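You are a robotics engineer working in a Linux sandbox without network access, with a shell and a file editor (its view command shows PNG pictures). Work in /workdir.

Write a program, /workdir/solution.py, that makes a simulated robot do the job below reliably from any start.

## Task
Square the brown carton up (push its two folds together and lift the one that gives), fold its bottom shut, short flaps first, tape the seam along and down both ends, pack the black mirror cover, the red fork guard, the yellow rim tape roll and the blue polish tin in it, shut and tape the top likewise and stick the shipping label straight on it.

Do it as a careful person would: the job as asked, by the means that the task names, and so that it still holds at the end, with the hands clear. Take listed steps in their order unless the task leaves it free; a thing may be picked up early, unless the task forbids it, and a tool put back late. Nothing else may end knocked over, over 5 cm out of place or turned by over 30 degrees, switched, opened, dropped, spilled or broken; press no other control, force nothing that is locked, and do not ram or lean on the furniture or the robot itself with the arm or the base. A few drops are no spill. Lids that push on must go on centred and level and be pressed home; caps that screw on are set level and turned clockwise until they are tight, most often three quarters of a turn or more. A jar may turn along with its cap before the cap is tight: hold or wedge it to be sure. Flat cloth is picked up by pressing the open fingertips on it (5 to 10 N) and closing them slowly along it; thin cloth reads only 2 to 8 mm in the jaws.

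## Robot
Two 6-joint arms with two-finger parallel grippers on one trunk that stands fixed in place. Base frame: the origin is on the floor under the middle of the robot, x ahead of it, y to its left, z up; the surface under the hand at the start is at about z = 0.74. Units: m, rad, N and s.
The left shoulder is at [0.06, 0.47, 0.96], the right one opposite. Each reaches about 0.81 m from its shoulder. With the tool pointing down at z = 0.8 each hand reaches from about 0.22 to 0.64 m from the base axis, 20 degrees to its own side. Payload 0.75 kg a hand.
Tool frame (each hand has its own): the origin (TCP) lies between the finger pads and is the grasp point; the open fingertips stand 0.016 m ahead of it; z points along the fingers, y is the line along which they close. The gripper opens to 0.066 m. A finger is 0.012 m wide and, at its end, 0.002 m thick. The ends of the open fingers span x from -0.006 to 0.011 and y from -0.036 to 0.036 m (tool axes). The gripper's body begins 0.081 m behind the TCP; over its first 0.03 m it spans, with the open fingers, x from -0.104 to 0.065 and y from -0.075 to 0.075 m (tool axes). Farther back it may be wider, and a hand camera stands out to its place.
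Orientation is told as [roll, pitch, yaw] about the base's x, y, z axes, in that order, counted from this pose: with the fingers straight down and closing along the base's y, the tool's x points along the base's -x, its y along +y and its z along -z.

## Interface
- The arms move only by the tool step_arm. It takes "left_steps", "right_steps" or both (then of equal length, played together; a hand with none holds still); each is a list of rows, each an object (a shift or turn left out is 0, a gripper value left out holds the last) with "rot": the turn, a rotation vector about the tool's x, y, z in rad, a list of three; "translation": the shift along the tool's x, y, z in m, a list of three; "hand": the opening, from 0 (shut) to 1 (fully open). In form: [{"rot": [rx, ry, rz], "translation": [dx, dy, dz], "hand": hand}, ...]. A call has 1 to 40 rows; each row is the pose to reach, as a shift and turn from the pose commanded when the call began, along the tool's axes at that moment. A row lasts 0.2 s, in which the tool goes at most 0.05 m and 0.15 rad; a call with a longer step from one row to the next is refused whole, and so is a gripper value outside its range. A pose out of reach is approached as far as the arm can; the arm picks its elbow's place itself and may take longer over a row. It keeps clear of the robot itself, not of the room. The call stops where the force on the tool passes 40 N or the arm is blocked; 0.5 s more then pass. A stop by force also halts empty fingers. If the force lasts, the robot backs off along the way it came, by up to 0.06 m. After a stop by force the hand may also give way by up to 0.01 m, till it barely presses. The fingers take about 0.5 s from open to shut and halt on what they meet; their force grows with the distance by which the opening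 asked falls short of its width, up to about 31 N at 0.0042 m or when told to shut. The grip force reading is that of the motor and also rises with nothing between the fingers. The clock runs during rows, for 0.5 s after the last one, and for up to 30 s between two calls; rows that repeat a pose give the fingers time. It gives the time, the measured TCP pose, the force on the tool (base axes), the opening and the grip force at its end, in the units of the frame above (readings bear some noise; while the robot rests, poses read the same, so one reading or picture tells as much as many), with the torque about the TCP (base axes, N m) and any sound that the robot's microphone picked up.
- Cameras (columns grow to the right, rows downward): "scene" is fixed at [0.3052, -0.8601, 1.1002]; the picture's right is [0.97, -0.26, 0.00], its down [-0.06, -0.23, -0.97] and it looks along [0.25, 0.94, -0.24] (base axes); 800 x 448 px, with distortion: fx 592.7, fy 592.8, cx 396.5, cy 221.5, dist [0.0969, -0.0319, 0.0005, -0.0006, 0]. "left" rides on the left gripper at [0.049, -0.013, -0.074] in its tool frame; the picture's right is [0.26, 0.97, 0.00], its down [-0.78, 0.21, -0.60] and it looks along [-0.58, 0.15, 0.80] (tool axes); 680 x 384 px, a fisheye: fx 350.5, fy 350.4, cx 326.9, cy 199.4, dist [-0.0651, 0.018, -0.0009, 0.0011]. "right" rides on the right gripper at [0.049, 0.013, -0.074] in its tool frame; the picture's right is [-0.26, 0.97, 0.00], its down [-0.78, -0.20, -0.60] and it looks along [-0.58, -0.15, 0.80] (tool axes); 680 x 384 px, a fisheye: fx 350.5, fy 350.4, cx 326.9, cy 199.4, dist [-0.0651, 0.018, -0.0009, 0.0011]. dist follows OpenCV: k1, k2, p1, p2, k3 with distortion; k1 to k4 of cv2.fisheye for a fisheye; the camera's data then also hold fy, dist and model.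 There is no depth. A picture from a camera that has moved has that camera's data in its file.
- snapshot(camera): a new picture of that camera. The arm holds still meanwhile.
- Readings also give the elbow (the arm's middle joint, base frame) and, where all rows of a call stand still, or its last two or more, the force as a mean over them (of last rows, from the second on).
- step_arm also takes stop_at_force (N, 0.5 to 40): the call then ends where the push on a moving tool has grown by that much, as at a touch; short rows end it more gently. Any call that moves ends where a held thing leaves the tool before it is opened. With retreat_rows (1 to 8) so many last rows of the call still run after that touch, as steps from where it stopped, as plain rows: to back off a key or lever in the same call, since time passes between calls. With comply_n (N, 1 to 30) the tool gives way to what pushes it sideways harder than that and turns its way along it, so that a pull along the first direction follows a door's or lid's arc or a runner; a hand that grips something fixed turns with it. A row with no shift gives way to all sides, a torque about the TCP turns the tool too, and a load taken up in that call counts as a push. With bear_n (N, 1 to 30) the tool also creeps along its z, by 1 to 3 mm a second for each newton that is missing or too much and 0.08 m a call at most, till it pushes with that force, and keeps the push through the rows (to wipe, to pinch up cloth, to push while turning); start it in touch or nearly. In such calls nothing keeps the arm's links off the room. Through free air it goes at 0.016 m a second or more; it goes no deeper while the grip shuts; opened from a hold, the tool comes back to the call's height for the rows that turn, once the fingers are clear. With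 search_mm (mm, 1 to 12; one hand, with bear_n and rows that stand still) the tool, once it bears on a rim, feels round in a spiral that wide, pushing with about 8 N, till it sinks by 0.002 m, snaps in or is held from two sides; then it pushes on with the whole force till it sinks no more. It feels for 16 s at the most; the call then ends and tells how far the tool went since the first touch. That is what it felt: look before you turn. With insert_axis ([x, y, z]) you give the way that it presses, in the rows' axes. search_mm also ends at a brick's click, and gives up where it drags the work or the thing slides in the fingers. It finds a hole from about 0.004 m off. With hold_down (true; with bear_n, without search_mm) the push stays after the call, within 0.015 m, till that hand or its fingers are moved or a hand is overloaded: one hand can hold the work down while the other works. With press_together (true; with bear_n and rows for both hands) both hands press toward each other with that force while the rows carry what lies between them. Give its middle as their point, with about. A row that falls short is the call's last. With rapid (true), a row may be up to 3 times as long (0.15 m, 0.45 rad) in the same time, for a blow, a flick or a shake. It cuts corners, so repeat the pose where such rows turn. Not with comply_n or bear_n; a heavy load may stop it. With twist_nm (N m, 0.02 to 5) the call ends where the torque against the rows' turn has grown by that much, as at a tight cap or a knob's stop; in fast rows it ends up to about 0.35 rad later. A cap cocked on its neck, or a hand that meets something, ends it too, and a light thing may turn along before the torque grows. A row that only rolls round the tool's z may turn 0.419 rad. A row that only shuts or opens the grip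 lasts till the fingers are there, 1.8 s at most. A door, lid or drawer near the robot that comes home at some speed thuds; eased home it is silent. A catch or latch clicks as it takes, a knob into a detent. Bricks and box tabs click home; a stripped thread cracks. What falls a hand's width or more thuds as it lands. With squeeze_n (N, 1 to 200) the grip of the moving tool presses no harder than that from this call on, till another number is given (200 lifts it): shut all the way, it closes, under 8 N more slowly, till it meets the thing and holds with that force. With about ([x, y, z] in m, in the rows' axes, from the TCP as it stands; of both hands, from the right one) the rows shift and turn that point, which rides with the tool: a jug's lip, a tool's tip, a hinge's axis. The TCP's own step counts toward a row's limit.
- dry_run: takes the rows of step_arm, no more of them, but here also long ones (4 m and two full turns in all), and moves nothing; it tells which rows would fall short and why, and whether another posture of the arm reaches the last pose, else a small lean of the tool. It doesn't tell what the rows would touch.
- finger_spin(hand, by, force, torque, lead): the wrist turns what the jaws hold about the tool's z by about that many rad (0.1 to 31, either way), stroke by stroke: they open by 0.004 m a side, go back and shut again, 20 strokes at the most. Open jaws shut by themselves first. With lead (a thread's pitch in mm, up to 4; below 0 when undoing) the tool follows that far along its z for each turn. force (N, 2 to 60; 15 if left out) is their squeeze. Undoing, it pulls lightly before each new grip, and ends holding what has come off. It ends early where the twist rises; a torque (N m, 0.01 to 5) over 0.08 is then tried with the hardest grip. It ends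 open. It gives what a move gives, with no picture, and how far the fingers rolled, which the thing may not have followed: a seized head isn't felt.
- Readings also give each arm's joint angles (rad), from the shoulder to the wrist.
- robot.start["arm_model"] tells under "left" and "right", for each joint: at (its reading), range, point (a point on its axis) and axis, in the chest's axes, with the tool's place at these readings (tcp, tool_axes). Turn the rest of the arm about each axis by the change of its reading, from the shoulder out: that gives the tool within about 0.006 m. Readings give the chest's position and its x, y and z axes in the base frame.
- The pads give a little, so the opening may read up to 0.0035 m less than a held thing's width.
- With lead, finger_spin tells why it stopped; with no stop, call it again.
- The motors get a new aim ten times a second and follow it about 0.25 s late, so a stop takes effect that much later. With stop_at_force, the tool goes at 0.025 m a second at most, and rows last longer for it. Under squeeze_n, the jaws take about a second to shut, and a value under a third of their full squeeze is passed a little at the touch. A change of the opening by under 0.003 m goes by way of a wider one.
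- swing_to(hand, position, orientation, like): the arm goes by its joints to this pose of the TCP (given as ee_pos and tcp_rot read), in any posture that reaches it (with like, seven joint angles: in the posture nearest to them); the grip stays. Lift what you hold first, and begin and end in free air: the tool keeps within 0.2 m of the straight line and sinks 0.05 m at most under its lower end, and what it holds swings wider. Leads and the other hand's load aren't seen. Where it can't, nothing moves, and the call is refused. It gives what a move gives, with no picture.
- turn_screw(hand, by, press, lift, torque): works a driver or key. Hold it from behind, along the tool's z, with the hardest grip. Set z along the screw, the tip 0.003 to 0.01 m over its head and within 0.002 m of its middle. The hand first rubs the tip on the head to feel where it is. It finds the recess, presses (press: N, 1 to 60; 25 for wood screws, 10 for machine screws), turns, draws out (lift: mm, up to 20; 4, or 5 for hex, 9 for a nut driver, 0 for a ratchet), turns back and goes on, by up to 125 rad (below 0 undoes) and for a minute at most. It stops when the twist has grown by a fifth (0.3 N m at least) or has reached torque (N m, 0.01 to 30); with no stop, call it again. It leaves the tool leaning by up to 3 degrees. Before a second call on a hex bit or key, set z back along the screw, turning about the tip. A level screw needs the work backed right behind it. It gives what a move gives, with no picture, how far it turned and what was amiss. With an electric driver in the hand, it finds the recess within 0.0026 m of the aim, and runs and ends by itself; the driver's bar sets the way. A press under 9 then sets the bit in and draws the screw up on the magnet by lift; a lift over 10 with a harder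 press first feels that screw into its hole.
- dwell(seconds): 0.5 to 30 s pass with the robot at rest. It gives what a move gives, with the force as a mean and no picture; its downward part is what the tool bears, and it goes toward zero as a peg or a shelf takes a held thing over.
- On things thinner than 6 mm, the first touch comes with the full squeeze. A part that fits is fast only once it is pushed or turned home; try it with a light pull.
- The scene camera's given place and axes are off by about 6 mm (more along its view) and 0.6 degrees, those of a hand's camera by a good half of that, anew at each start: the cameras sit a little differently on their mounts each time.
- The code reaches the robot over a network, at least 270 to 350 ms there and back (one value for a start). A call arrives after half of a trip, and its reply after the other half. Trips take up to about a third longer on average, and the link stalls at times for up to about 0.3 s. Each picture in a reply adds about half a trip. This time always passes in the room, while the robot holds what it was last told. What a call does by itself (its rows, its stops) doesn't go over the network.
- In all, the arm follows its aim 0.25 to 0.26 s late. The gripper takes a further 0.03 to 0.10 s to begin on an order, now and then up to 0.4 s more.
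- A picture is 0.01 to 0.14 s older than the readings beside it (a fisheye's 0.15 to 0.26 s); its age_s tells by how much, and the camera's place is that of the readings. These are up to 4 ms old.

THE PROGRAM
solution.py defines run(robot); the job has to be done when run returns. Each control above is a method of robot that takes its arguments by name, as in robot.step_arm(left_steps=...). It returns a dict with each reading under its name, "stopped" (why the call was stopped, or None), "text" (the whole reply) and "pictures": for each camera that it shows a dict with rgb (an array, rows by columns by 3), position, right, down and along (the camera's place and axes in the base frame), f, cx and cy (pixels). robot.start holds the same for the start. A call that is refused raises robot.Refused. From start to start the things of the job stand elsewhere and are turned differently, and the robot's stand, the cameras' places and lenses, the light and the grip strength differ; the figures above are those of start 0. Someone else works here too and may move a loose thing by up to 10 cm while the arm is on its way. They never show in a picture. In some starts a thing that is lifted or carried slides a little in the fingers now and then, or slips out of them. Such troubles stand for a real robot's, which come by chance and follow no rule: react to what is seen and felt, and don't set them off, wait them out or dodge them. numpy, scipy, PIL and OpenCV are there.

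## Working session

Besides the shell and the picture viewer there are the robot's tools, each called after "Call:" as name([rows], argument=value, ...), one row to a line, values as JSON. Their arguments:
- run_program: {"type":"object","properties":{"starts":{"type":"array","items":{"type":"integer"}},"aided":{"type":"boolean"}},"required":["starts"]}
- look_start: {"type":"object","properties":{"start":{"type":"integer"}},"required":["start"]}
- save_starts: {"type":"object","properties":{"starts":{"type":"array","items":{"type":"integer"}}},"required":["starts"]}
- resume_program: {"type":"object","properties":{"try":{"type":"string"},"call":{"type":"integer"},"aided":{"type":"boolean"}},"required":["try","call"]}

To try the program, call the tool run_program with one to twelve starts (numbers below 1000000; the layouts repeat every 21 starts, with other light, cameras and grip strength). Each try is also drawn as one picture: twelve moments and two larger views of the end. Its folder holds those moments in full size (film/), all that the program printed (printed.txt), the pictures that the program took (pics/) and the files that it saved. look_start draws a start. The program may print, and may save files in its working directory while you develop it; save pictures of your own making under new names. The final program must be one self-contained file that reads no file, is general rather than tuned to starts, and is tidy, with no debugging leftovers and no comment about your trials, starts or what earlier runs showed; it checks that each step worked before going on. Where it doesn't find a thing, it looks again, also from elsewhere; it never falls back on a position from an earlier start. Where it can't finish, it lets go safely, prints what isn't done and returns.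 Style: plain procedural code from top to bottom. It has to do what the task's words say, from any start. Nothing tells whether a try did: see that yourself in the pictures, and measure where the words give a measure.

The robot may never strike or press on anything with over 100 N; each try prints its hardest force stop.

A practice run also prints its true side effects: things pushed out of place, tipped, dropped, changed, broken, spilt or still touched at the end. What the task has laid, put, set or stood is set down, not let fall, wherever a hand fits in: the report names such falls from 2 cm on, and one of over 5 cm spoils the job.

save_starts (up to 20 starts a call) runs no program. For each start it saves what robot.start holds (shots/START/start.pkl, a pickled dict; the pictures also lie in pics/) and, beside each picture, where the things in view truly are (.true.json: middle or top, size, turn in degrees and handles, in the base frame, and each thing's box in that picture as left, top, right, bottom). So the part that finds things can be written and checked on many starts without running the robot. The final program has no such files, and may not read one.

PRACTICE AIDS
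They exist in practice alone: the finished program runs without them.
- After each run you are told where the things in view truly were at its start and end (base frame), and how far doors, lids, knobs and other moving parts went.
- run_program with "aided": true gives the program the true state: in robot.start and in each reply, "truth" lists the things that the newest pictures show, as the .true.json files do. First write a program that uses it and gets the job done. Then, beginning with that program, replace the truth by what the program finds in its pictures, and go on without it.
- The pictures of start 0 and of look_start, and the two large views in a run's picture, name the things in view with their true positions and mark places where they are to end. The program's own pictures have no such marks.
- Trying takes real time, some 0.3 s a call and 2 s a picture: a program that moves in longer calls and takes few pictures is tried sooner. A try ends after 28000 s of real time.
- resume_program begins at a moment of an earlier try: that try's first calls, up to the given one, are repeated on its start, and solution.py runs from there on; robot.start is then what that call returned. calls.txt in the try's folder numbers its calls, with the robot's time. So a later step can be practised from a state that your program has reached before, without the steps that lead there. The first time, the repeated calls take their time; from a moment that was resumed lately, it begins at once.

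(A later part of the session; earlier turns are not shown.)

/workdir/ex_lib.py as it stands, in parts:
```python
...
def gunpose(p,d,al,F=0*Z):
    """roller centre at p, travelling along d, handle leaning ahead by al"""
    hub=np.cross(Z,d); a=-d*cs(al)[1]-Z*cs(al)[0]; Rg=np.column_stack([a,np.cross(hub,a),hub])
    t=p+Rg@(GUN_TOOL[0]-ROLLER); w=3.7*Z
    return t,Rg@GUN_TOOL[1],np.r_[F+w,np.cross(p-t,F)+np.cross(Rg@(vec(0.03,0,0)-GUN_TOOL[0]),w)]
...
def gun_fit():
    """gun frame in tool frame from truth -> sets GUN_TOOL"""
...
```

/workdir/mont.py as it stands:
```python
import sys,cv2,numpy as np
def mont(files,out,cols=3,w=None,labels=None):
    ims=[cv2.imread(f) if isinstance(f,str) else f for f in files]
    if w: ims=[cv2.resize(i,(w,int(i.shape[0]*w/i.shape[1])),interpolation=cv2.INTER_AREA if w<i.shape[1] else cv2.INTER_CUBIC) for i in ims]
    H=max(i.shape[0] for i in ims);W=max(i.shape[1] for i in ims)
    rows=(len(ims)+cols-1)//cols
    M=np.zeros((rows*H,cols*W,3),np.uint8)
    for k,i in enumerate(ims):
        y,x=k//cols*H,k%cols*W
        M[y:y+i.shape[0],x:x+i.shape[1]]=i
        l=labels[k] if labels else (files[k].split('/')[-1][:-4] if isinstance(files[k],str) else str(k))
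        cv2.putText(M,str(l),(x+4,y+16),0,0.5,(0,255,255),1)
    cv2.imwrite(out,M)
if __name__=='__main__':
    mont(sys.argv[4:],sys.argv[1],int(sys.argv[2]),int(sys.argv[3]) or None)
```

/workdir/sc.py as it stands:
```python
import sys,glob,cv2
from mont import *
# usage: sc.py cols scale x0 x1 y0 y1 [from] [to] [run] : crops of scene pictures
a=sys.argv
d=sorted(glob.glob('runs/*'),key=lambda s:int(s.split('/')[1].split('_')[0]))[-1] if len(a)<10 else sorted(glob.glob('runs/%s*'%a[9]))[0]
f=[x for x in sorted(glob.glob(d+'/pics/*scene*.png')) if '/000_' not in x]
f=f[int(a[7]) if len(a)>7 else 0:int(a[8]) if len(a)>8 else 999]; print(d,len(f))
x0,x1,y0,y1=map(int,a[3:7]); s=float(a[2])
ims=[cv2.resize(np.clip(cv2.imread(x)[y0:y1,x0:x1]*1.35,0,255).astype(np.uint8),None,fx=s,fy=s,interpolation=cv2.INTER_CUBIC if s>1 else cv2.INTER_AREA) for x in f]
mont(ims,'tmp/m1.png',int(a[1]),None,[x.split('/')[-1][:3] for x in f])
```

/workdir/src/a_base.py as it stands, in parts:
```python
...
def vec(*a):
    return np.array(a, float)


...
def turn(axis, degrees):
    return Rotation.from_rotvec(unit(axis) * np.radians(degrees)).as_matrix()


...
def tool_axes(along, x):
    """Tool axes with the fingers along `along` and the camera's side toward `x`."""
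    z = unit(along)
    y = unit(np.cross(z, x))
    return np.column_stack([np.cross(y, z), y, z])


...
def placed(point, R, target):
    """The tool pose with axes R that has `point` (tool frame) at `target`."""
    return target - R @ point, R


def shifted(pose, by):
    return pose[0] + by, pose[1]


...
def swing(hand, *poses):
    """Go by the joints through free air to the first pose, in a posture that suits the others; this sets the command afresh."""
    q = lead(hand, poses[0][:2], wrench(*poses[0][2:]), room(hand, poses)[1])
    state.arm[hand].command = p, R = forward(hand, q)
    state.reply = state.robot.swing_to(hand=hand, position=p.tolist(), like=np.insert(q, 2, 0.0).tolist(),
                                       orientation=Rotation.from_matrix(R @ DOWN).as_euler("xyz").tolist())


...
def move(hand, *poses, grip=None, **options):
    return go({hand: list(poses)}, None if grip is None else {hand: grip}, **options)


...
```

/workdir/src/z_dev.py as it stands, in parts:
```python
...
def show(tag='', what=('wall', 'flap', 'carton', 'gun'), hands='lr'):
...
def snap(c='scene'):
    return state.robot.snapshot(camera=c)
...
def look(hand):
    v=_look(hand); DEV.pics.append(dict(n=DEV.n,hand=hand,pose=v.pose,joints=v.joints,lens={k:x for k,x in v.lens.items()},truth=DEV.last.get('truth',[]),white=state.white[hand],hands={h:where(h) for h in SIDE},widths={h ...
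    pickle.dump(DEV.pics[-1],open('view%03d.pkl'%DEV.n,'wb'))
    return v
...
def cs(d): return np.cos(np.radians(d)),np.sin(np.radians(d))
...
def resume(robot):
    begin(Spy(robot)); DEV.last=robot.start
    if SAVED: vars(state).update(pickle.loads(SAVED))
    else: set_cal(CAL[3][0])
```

View /workdir/tmp/m1.png

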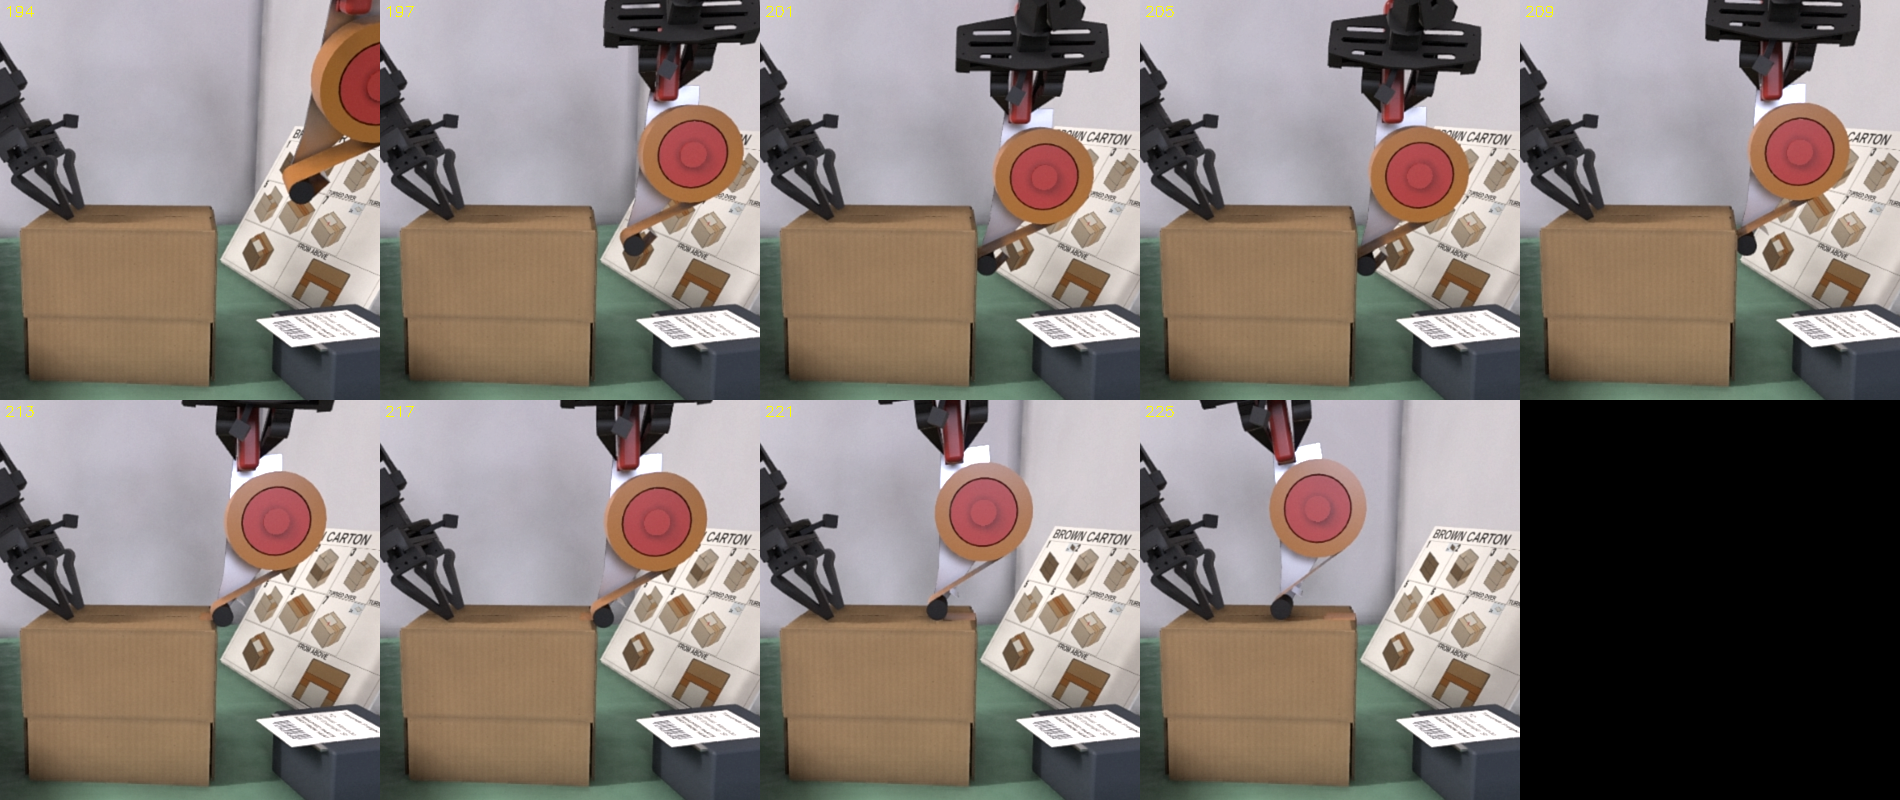

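```bash
cd /workdir && python3 - <<'EOF'
import glob,cv2
from mont import *
d='runs/032_start3/pics/'
s=sorted(glob.glob(d+'*scene.png'))
mont([cv2.imread(f)[150:290,370:530] for f in s[-6:]],'tmp/m1.png',3,640)
EOF
ls runs/032_start3/film
```

```text
00_345s.png
01_361s.png
02_366s.png
03_369s.png
04_372s.png
05_376s.png
06_376s.png
07_379s.png
08_383s.png
09_387s.png
10_391s.png
11_392s.png
```

View /workdir/tmp/m1.png

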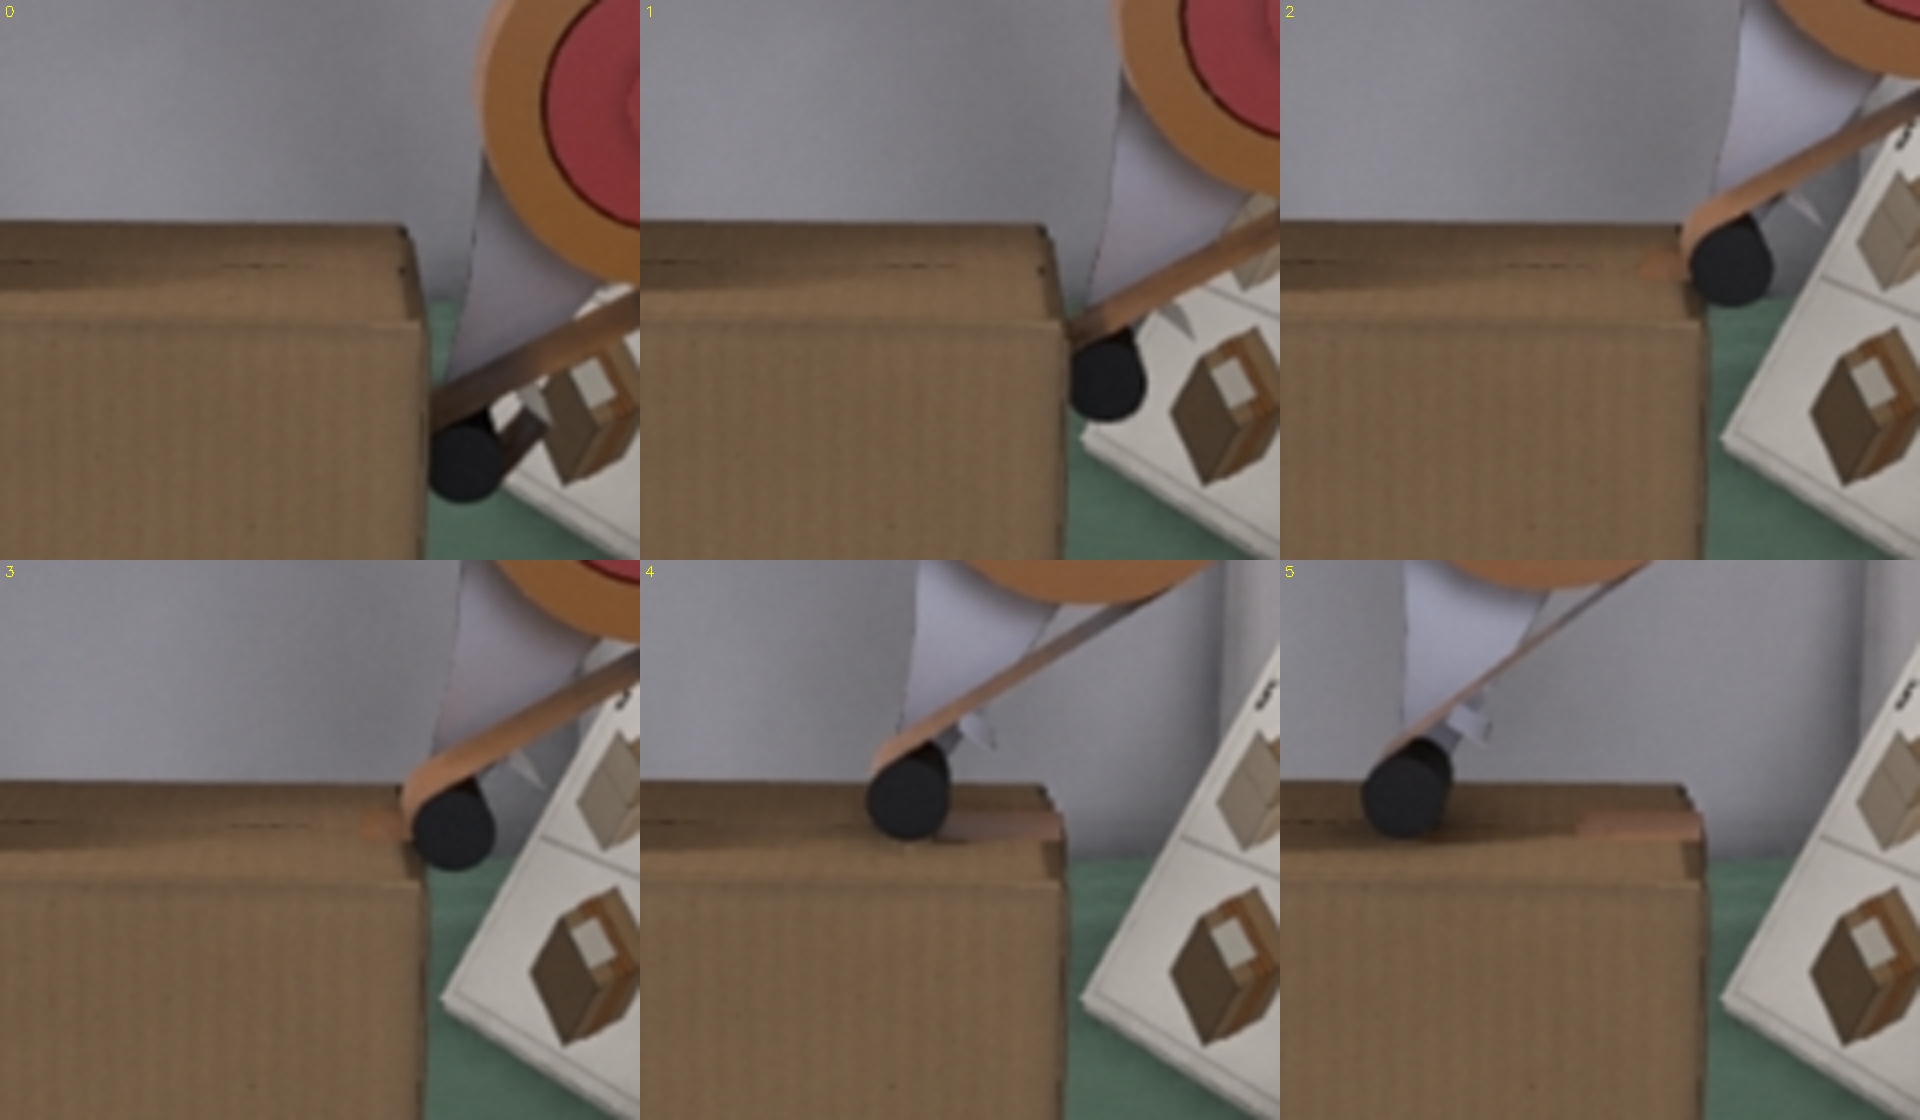

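View /workdir/runs/032_start3/film.png

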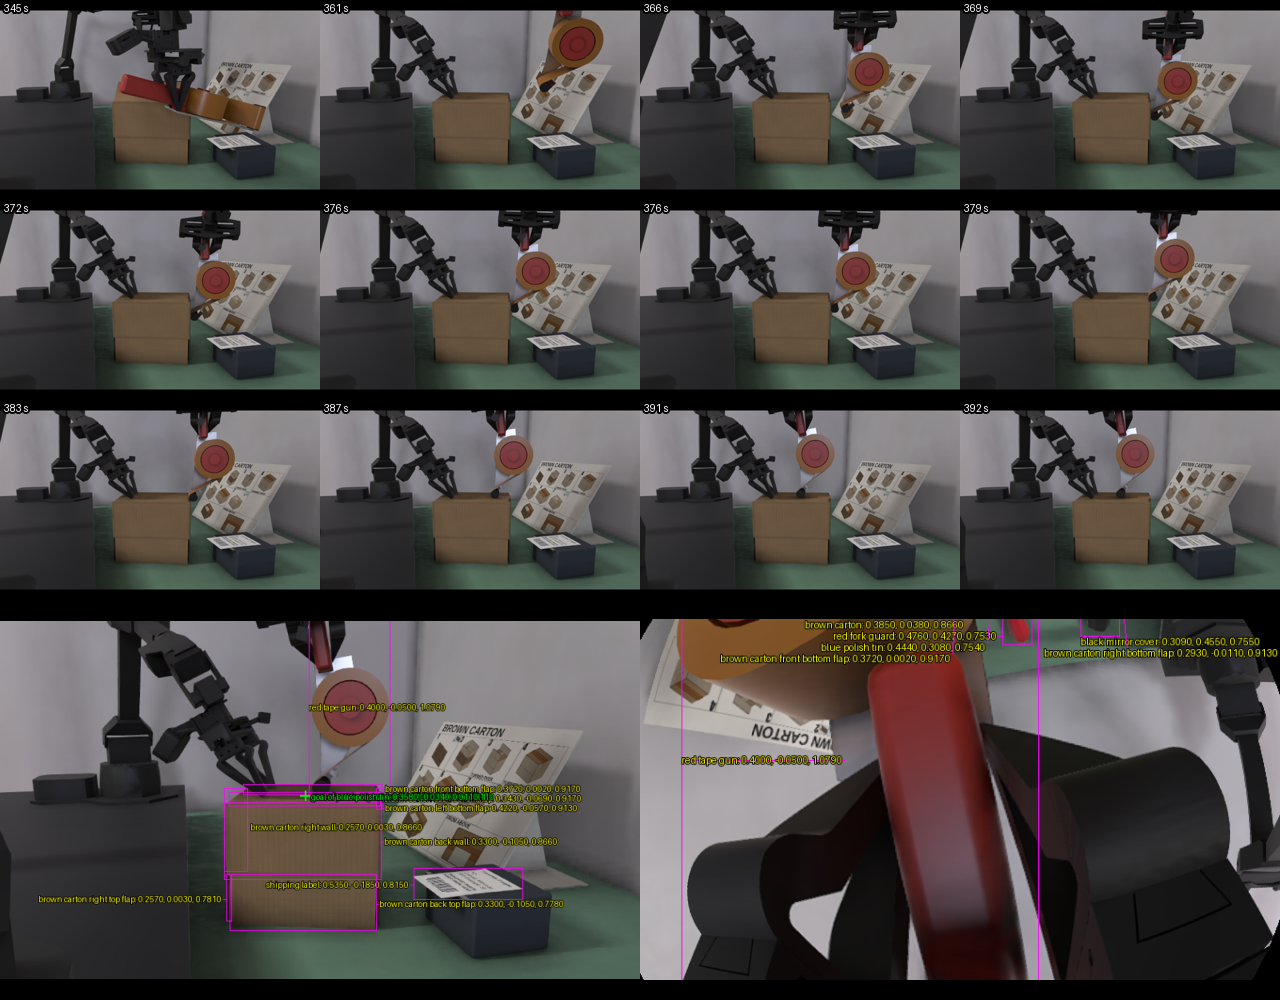

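```bash
cd /workdir
cat > exp.py <<'EOF'
def run(robot):
    resume(robot)
    W=('bottom flap','carton','tape')
    c=vec(0.357,-0.034,0.9205); d=turn(Z,160)@X; n=np.cross(d,Z); e=c-d*0.1085; f=c+d*0.1085
    look('right'); gun_fit()
    def L(h,F=0,at=0.06): return (*placed(vec(-0.001,0,0.016),tool_axes(-d*cs(60)[0]-Z*cs(60)[1],-d),c+at*d+h*Z),-F*Z)
    def step(tag,*P,pace=0.01):
        move('right',*P,pace=pace,rest=2); look('left'); snap(); show(tag,W); look('right'); gun_fit()
    H=0.004*Z
    step('corner',gunpose(e-d*0.004+H,d,0,2*d-3*Z),gunpose(e+0.006*d+H,d,0,-8*Z))
    step('top',gunpose(e+0.04*d+H,d,5,-8*Z))
    step('top',gunpose(e+0.08*d+H,d,10,-8*Z))
    step('top',gunpose(e+0.11*d+H,d,10,-8*Z))
    move('left',L(0),L(0.06,0,0.08),pace=0.01); snap(); show('let go',W)
    def S(h,F=0,y=0.055): return (*placed(vec(0.0094,0,0.016),tool_axes(-n*cs(35)[0]-Z*cs(35)[1],n),c+y*n+h*Z),-F*Z)
    move('left',shifted(L(0.08,0,0.08),0.12*n)); swing('left',S(0.06,0,0.12),S(0)); look('left')
    move('left',S(0.02),S(0),S(0,12),pace=0.012); snap(); show('side',W)
    step('top',gunpose(e+0.16*d+H,d,30,-8*Z))
    step('top',gunpose(f+H,d,50,-8*Z))
    step('corner',gunpose(f+0.008*d,d,55,-4*Z-4*d),gunpose(f+0.008*d-0.015*Z,d,60,-5*d))
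    step('down',gunpose(f+0.008*d-0.04*Z,d,60,-5*d))
    step('down',gunpose(f+0.008*d-0.065*Z,d,60,-5*d))
    for al in (45,30,15,0):
        step('cut',gunpose(f+0.008*d-0.065*Z,d,al,-3*d))
EOF
./mk 032 184
```

```text
(no output)
```

Call:
resume_program(try="032_start3", call=184, aided=true)

```text
start 3: the program ran to its end; ended at 449 s after 60 calls; force stops 0; side effects: carton front bottom is still touched; ct gun is still touched; picture: runs/033_start3/film.png
truly, at the start (base frame, m): brown carton middle [0.38, 0.145, 0.742], turned -90.0 degrees; black mirror cover middle [0.309, 0.455, 0.755], turned -99.0 degrees; brown carton inside top [0.335, 0.145, 0.818], turned -90.0 degrees; red fork guard middle [0.476, 0.427, 0.753], turned 81.0 degrees; yellow rim tape roll middle [0.571, 0.298, 0.75], turned 113.0 degrees; blue polish tin middle [0.444, 0.308, 0.754], turned 96.0 degrees; shipping label middle [0.535, -0.185, 0.815], turned -90.0 degrees; brown carton back bottom flap middle [0.291, -0.005, 0.751], turned to 0.0 degrees (shut 90.0, open 0.0); brown carton right bottom flap middle [0.295, -0.035, 0.744], turned to -0.0 degrees (shut 90.0, open 0.0); brown carton back wall middle [0.38, -0.005, 0.751], turned to 178.0 degrees (shut 90.0, open 0.0); brown carton right wall middle [0.38, -0.035, 0.744], turned to 2.0 degrees (shut 90.0, open 0.0); brown carton front bottom flap middle [0.291, 0.145, 0.742], turned to 0.0 degrees (shut 90.0, open 0.0); brown carton left bottom flap middle [0.295, 0.175, 0.748], turned to 0.0 degrees (shut 90.0, open 0.0); brown carton back top flap middle [0.469, -0.005, 0.751], turned to 0.0 degrees (shut 90.0, open 0.0); brown carton right top flap middle [0.465, -0.035, 0.744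], turned to -0.0 degrees (shut 90.0, open 0.0); brown carton left wall middle [0.38, 0.175, 0.748], turned to 2.0 degrees (shut 90.0, open 0.0)
truly, at the end (base frame, m): brown carton middle [0.38, 0.038, 0.866], turned 160.0 degrees; brown carton inside top [0.354, -0.034, 0.911], turned 160.0 degrees; shipping label middle [0.535, -0.185, 0.815], turned -90.0 degrees; brown carton front bottom flap middle [0.367, 0.002, 0.917], turned to 90.3 degrees (shut 90.0, open 0.0); red tape gun middle [0.275, -0.004, 1.027], turned 140.0 degrees; brown carton left bottom flap middle [0.417, -0.057, 0.913], turned to 90.0 degrees (shut 90.0, open 0.0); brown carton back bottom flap middle [0.338, -0.07, 0.917], turned to 90.3 degrees (shut 90.0, open 0.0); brown carton left wall middle [0.453, -0.071, 0.866], turned to 89.0 degrees (shut 90.0, open 0.0); brown carton right wall middle [0.252, 0.003, 0.866], turned to 89.0 degrees (shut 90.0, open 0.0); brown carton back wall middle [0.325, -0.105, 0.866], turned to 91.0 degrees (shut 90.0, open 0.0); brown carton front top flap middle [0.381, 0.038, 0.778], turned to -0.4 degrees (shut 90.0, open 0.0); brown carton left top flap middle [0.453, -0.071, 0.781], turned to 0.0 degrees (shut 90.0, open 0.0); brown carton right top flap middle [0.252, 0.003, 0.781], turned to -0.0 degrees (shut 90.0, open 0.0); brown carton back top flap middle [0.325, -0.105, 0.778], turned to 0.8 degrees (shut 90.0, open 0.0); label feeder middle [0.561, -0.185, 0.777], turned -90.0 degrees; carton leaflet middle [0.744, 0.13, 0.873], turned -90.0 degrees
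truly, parts that move: brown carton back bottom flap turns from 90 (shut) to 0 (open) degrees: 0 at the start, 0 to 90.3 on the way, 90.3 at the end; brown carton right bottom flap turns from 90 (shut) to 0 (open) degrees: -0 at the start, -0 to 90.4 on the way, 90 at the end; brown carton back wall turns from 90 (shut) to 0 (open) degrees: 178 at the start, 91 to 178 on the way, 91 at the end; brown carton right wall turns from 90 (shut) to 0 (open) degrees: 2 at the start, 2 to 89 on the way, 89 at the end; brown carton front bottom flap turns from 90 (shut) to 0 (open) degrees: 0 at the start, 0 to 90.3 on the way, 90.3 at the end; brown carton left bottom flap turns from 90 (shut) to 0 (open) degrees: 0 at the start, 0 to 90.4 on the way, 90 at the end; brown carton back top flap turns from 90 (shut) to 0 (open) degrees: 0 at the start, 0 to 1.9 on the way, 0.8 at the end; brown carton right top flap turns from 90 (shut) to 0 (open) degrees: -0 at the start, -0 to -0 on the way, -0 at the end
```

```bash
cd /workdir && ./lg 200; python3 sc.py 5 1 140 520 0 380
```

```text
/workdir/runs/033_start3
   gun el 62.0 skew 12.2 [-48.1 -18.3 -20.2] roller [ 0.452 -0.102  0.92 ]
#188 corner L e[-1  0 -1] F[ 1 -2 18] w66 R e[  8  -6 -10] F[9 4 2] w22 | BBF 90, carton [0.385, 0.038, 0.866] y160 t90, FBF 90, LBF 90, gun [0.503, -0.093, 1.068] y-82 t84, RBF 90, roll [0.571, 0.298
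   gun el 65.8 skew 11.6 [-46.9 -17.9 -19. ] roller [ 0.462 -0.092  0.917]
#192 top L e[-1  0 -1] F[ 0 -1 17] w66 R e[ 22 -17 -22] F[12  2 -3] w23 | BBF 90, carton [0.385, 0.038, 0.866] y160 t90, FBF 90, LBF 90, gun [0.477, -0.088, 1.059] y-30 t87, RBF 90, roll [0.571, 0.298
   gun el 64.6 skew 17.6 [-45.6 -22.5 -18.7] roller [ 0.453 -0.084  0.905]
#196 top L e[-6 -1 -2] F[-2 -1 17] w66 R e[ 0  0 -1] F[3 2 5] w23 | BBF 90, carton [0.38, 0.037, 0.866] y160 t90, FBF 90, LBF 90, gun [0.401, -0.055, 1.08] y-41 t81, RBF 90, roll [0.571, 0.298, 0.75] 
   gun el 70.3 skew 16.6 [-47.8 -24.1 -18.3] roller [ 0.383 -0.065  0.925]
#200 top L e[-6 -1 -2] F[-3  0 17] w66 R e[ 3 -2  1] F[4 4 5] w20 | BBF 90, carton [0.38, 0.037, 0.866] y160 t90, FBF 90, LBF 90, gun [0.369, -0.044, 1.079] y-53 t82, RBF 90, roll [0.571, 0.298, 0.75]
   gun el 75.8 skew 10.8 [-50.4 -19.  -17.8] roller [ 0.349 -0.052  0.924]
#203 let go L e[ 0  0 -4] F[ 1  0 -2] w66 R e[ 2 -2  1] F[3 2 5] w20 | BBF 90, carton [0.38, 0.037, 0.866] y160 t90, FBF 86, LBF 90, gun [0.369, -0.045, 1.079] y-53 t82, RBF 90, roll [0.571, 0.298, 0.
#208 side L e[-1  0 -2] F[ 0  0 15] w66 R e[ 2 -2  1] F[3 3 3] w20 | BBF 90, carton [0.38, 0.037, 0.866] y160 t90, FBF 90, LBF 90, gun [0.368, -0.045, 1.079] y-53 t82
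   !! #209 ["right hand out of reach, approached as far as the arm can: row 6 (row 6: the arm can't take that pose from this posture; short by 0.005 m and 0.035 rad)"]
#211 top L e[-1  0 -2] F[-1  0 16] w66 R e[0 0 0] F[4 2 3] w20 | BBF 90, carton [0.38, 0.037, 0.866] y160 t90, FBF 90, LBF 90, gun [0.33, -0.028, 1.081] y-35 t84
   gun el 76.7 skew 10.5 [-50.2 -19.3 -17.4] roller [ 0.332 -0.039  0.925]
   !! #213 ['heard: rip, rip']
#215 top L e[-1  0 -2] F[ 0  1 17] w66 R e[ -7  -2 -12] F[ 1 -6 -4] w20 | BBF 90, carton [0.38, 0.037, 0.866] y160 t90, FBF 90, LBF 90, gun [0.165, 0.034, 1.032] y-21 t87
   gun el 74.8 skew 7.2 [-52.7 -16.7 -14.8] roller [0.229 0.013 0.891]
#219 corner L e[-2  0 -2] F[ 0  0 15] w66 R e[ 3 -2  6] F[-3  1 -2] w21 | BBF 90, carton [0.38, 0.037, 0.866] y160 t90, FBF 90, LBF 90, gun [0.149, 0.038, 1.026] y-24 t86
   gun el 77.3 skew 5.5 [-55.2 -14.1 -15. ] roller [ 0.255 -0.009  0.921]
#223 down L e[-2  0 -2] F[ 0  1 16] w66 R e[4 0 8] F[-3  2 -1] w21 | BBF 90, carton [0.38, 0.037, 0.866] y160 t90, FBF 90, LBF 90, gun [0.149, 0.041, 1.007] y-23 t88
   gun el 79.1 skew 4.9 [-54.4 -13.9 -15. ] roller [ 0.257 -0.005  0.903]
#227 down L e[-2  0 -2] F[ 0  0 16] w66 R e[3 1 8] F[-3  2  0] w21 | BBF 90, carton [0.38, 0.037, 0.866] y160 t90, FBF 90, LBF 90, gun [0.149, 0.042, 0.981] y-22 t89
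   gun el 80.3 skew 5.5 [-54.2 -13.8 -15.4] roller [ 0.257 -0.002  0.877]
#231 cut L e[-2  0 -2] F[ 0  1 16] w66 R e[3 0 3] F[-2  7 -6] w21 | BBF 90, carton [0.38, 0.037, 0.866] y160 t90, FBF 90, LBF 90, gun [0.181, 0.03, 1.0] y-21 t90
   gun el 80.5 skew 5.2 [-53.7 -13.7 -16.3] roller [0.26  0.    0.869]
   !! #233 ['heard: snap']
#235 cut L e[-2  0 -2] F[ 0  1 16] w66 R e[-4  2  5] F[-3  7 -6] w21 | BBF 90, carton [0.38, 0.037, 0.866] y160 t90, FBF 90, LBF 90, gun [0.211, 0.018, 1.015] y-21 t90
   gun el 82.2 skew 5.5 [-54.  -13.9 -16.9] roller [ 0.255 -0.001  0.866]
#239 cut L e[-2  0 -2] F[ 0  0 16] w66 R e[-13   4  12] F[-4  8 -2] w21 | BBF 90, carton [0.38, 0.037, 0.866] y160 t90, FBF 90, LBF 90, gun [0.241, 0.007, 1.026] y-18 t91
   gun el 84.2 skew 6.1 [-53.2 -14.  -18.1] roller [0.246 0.004 0.87 ]
#243 cut L e[-2 -1 -2] F[-1  0 16] w66 R e[-14   6  20] F[-8 -3  3] w21 | BBF 90, carton [0.38, 0.038, 0.866] y160 t90, FBF 90, LBF 90, gun [0.275, -0.004, 1.027] y140 t91
   gun el 87.0 skew 4.2 [-52.7 -11.7 -19.1] roller [0.24  0.009 0.875]
runs/033_start3 16
```

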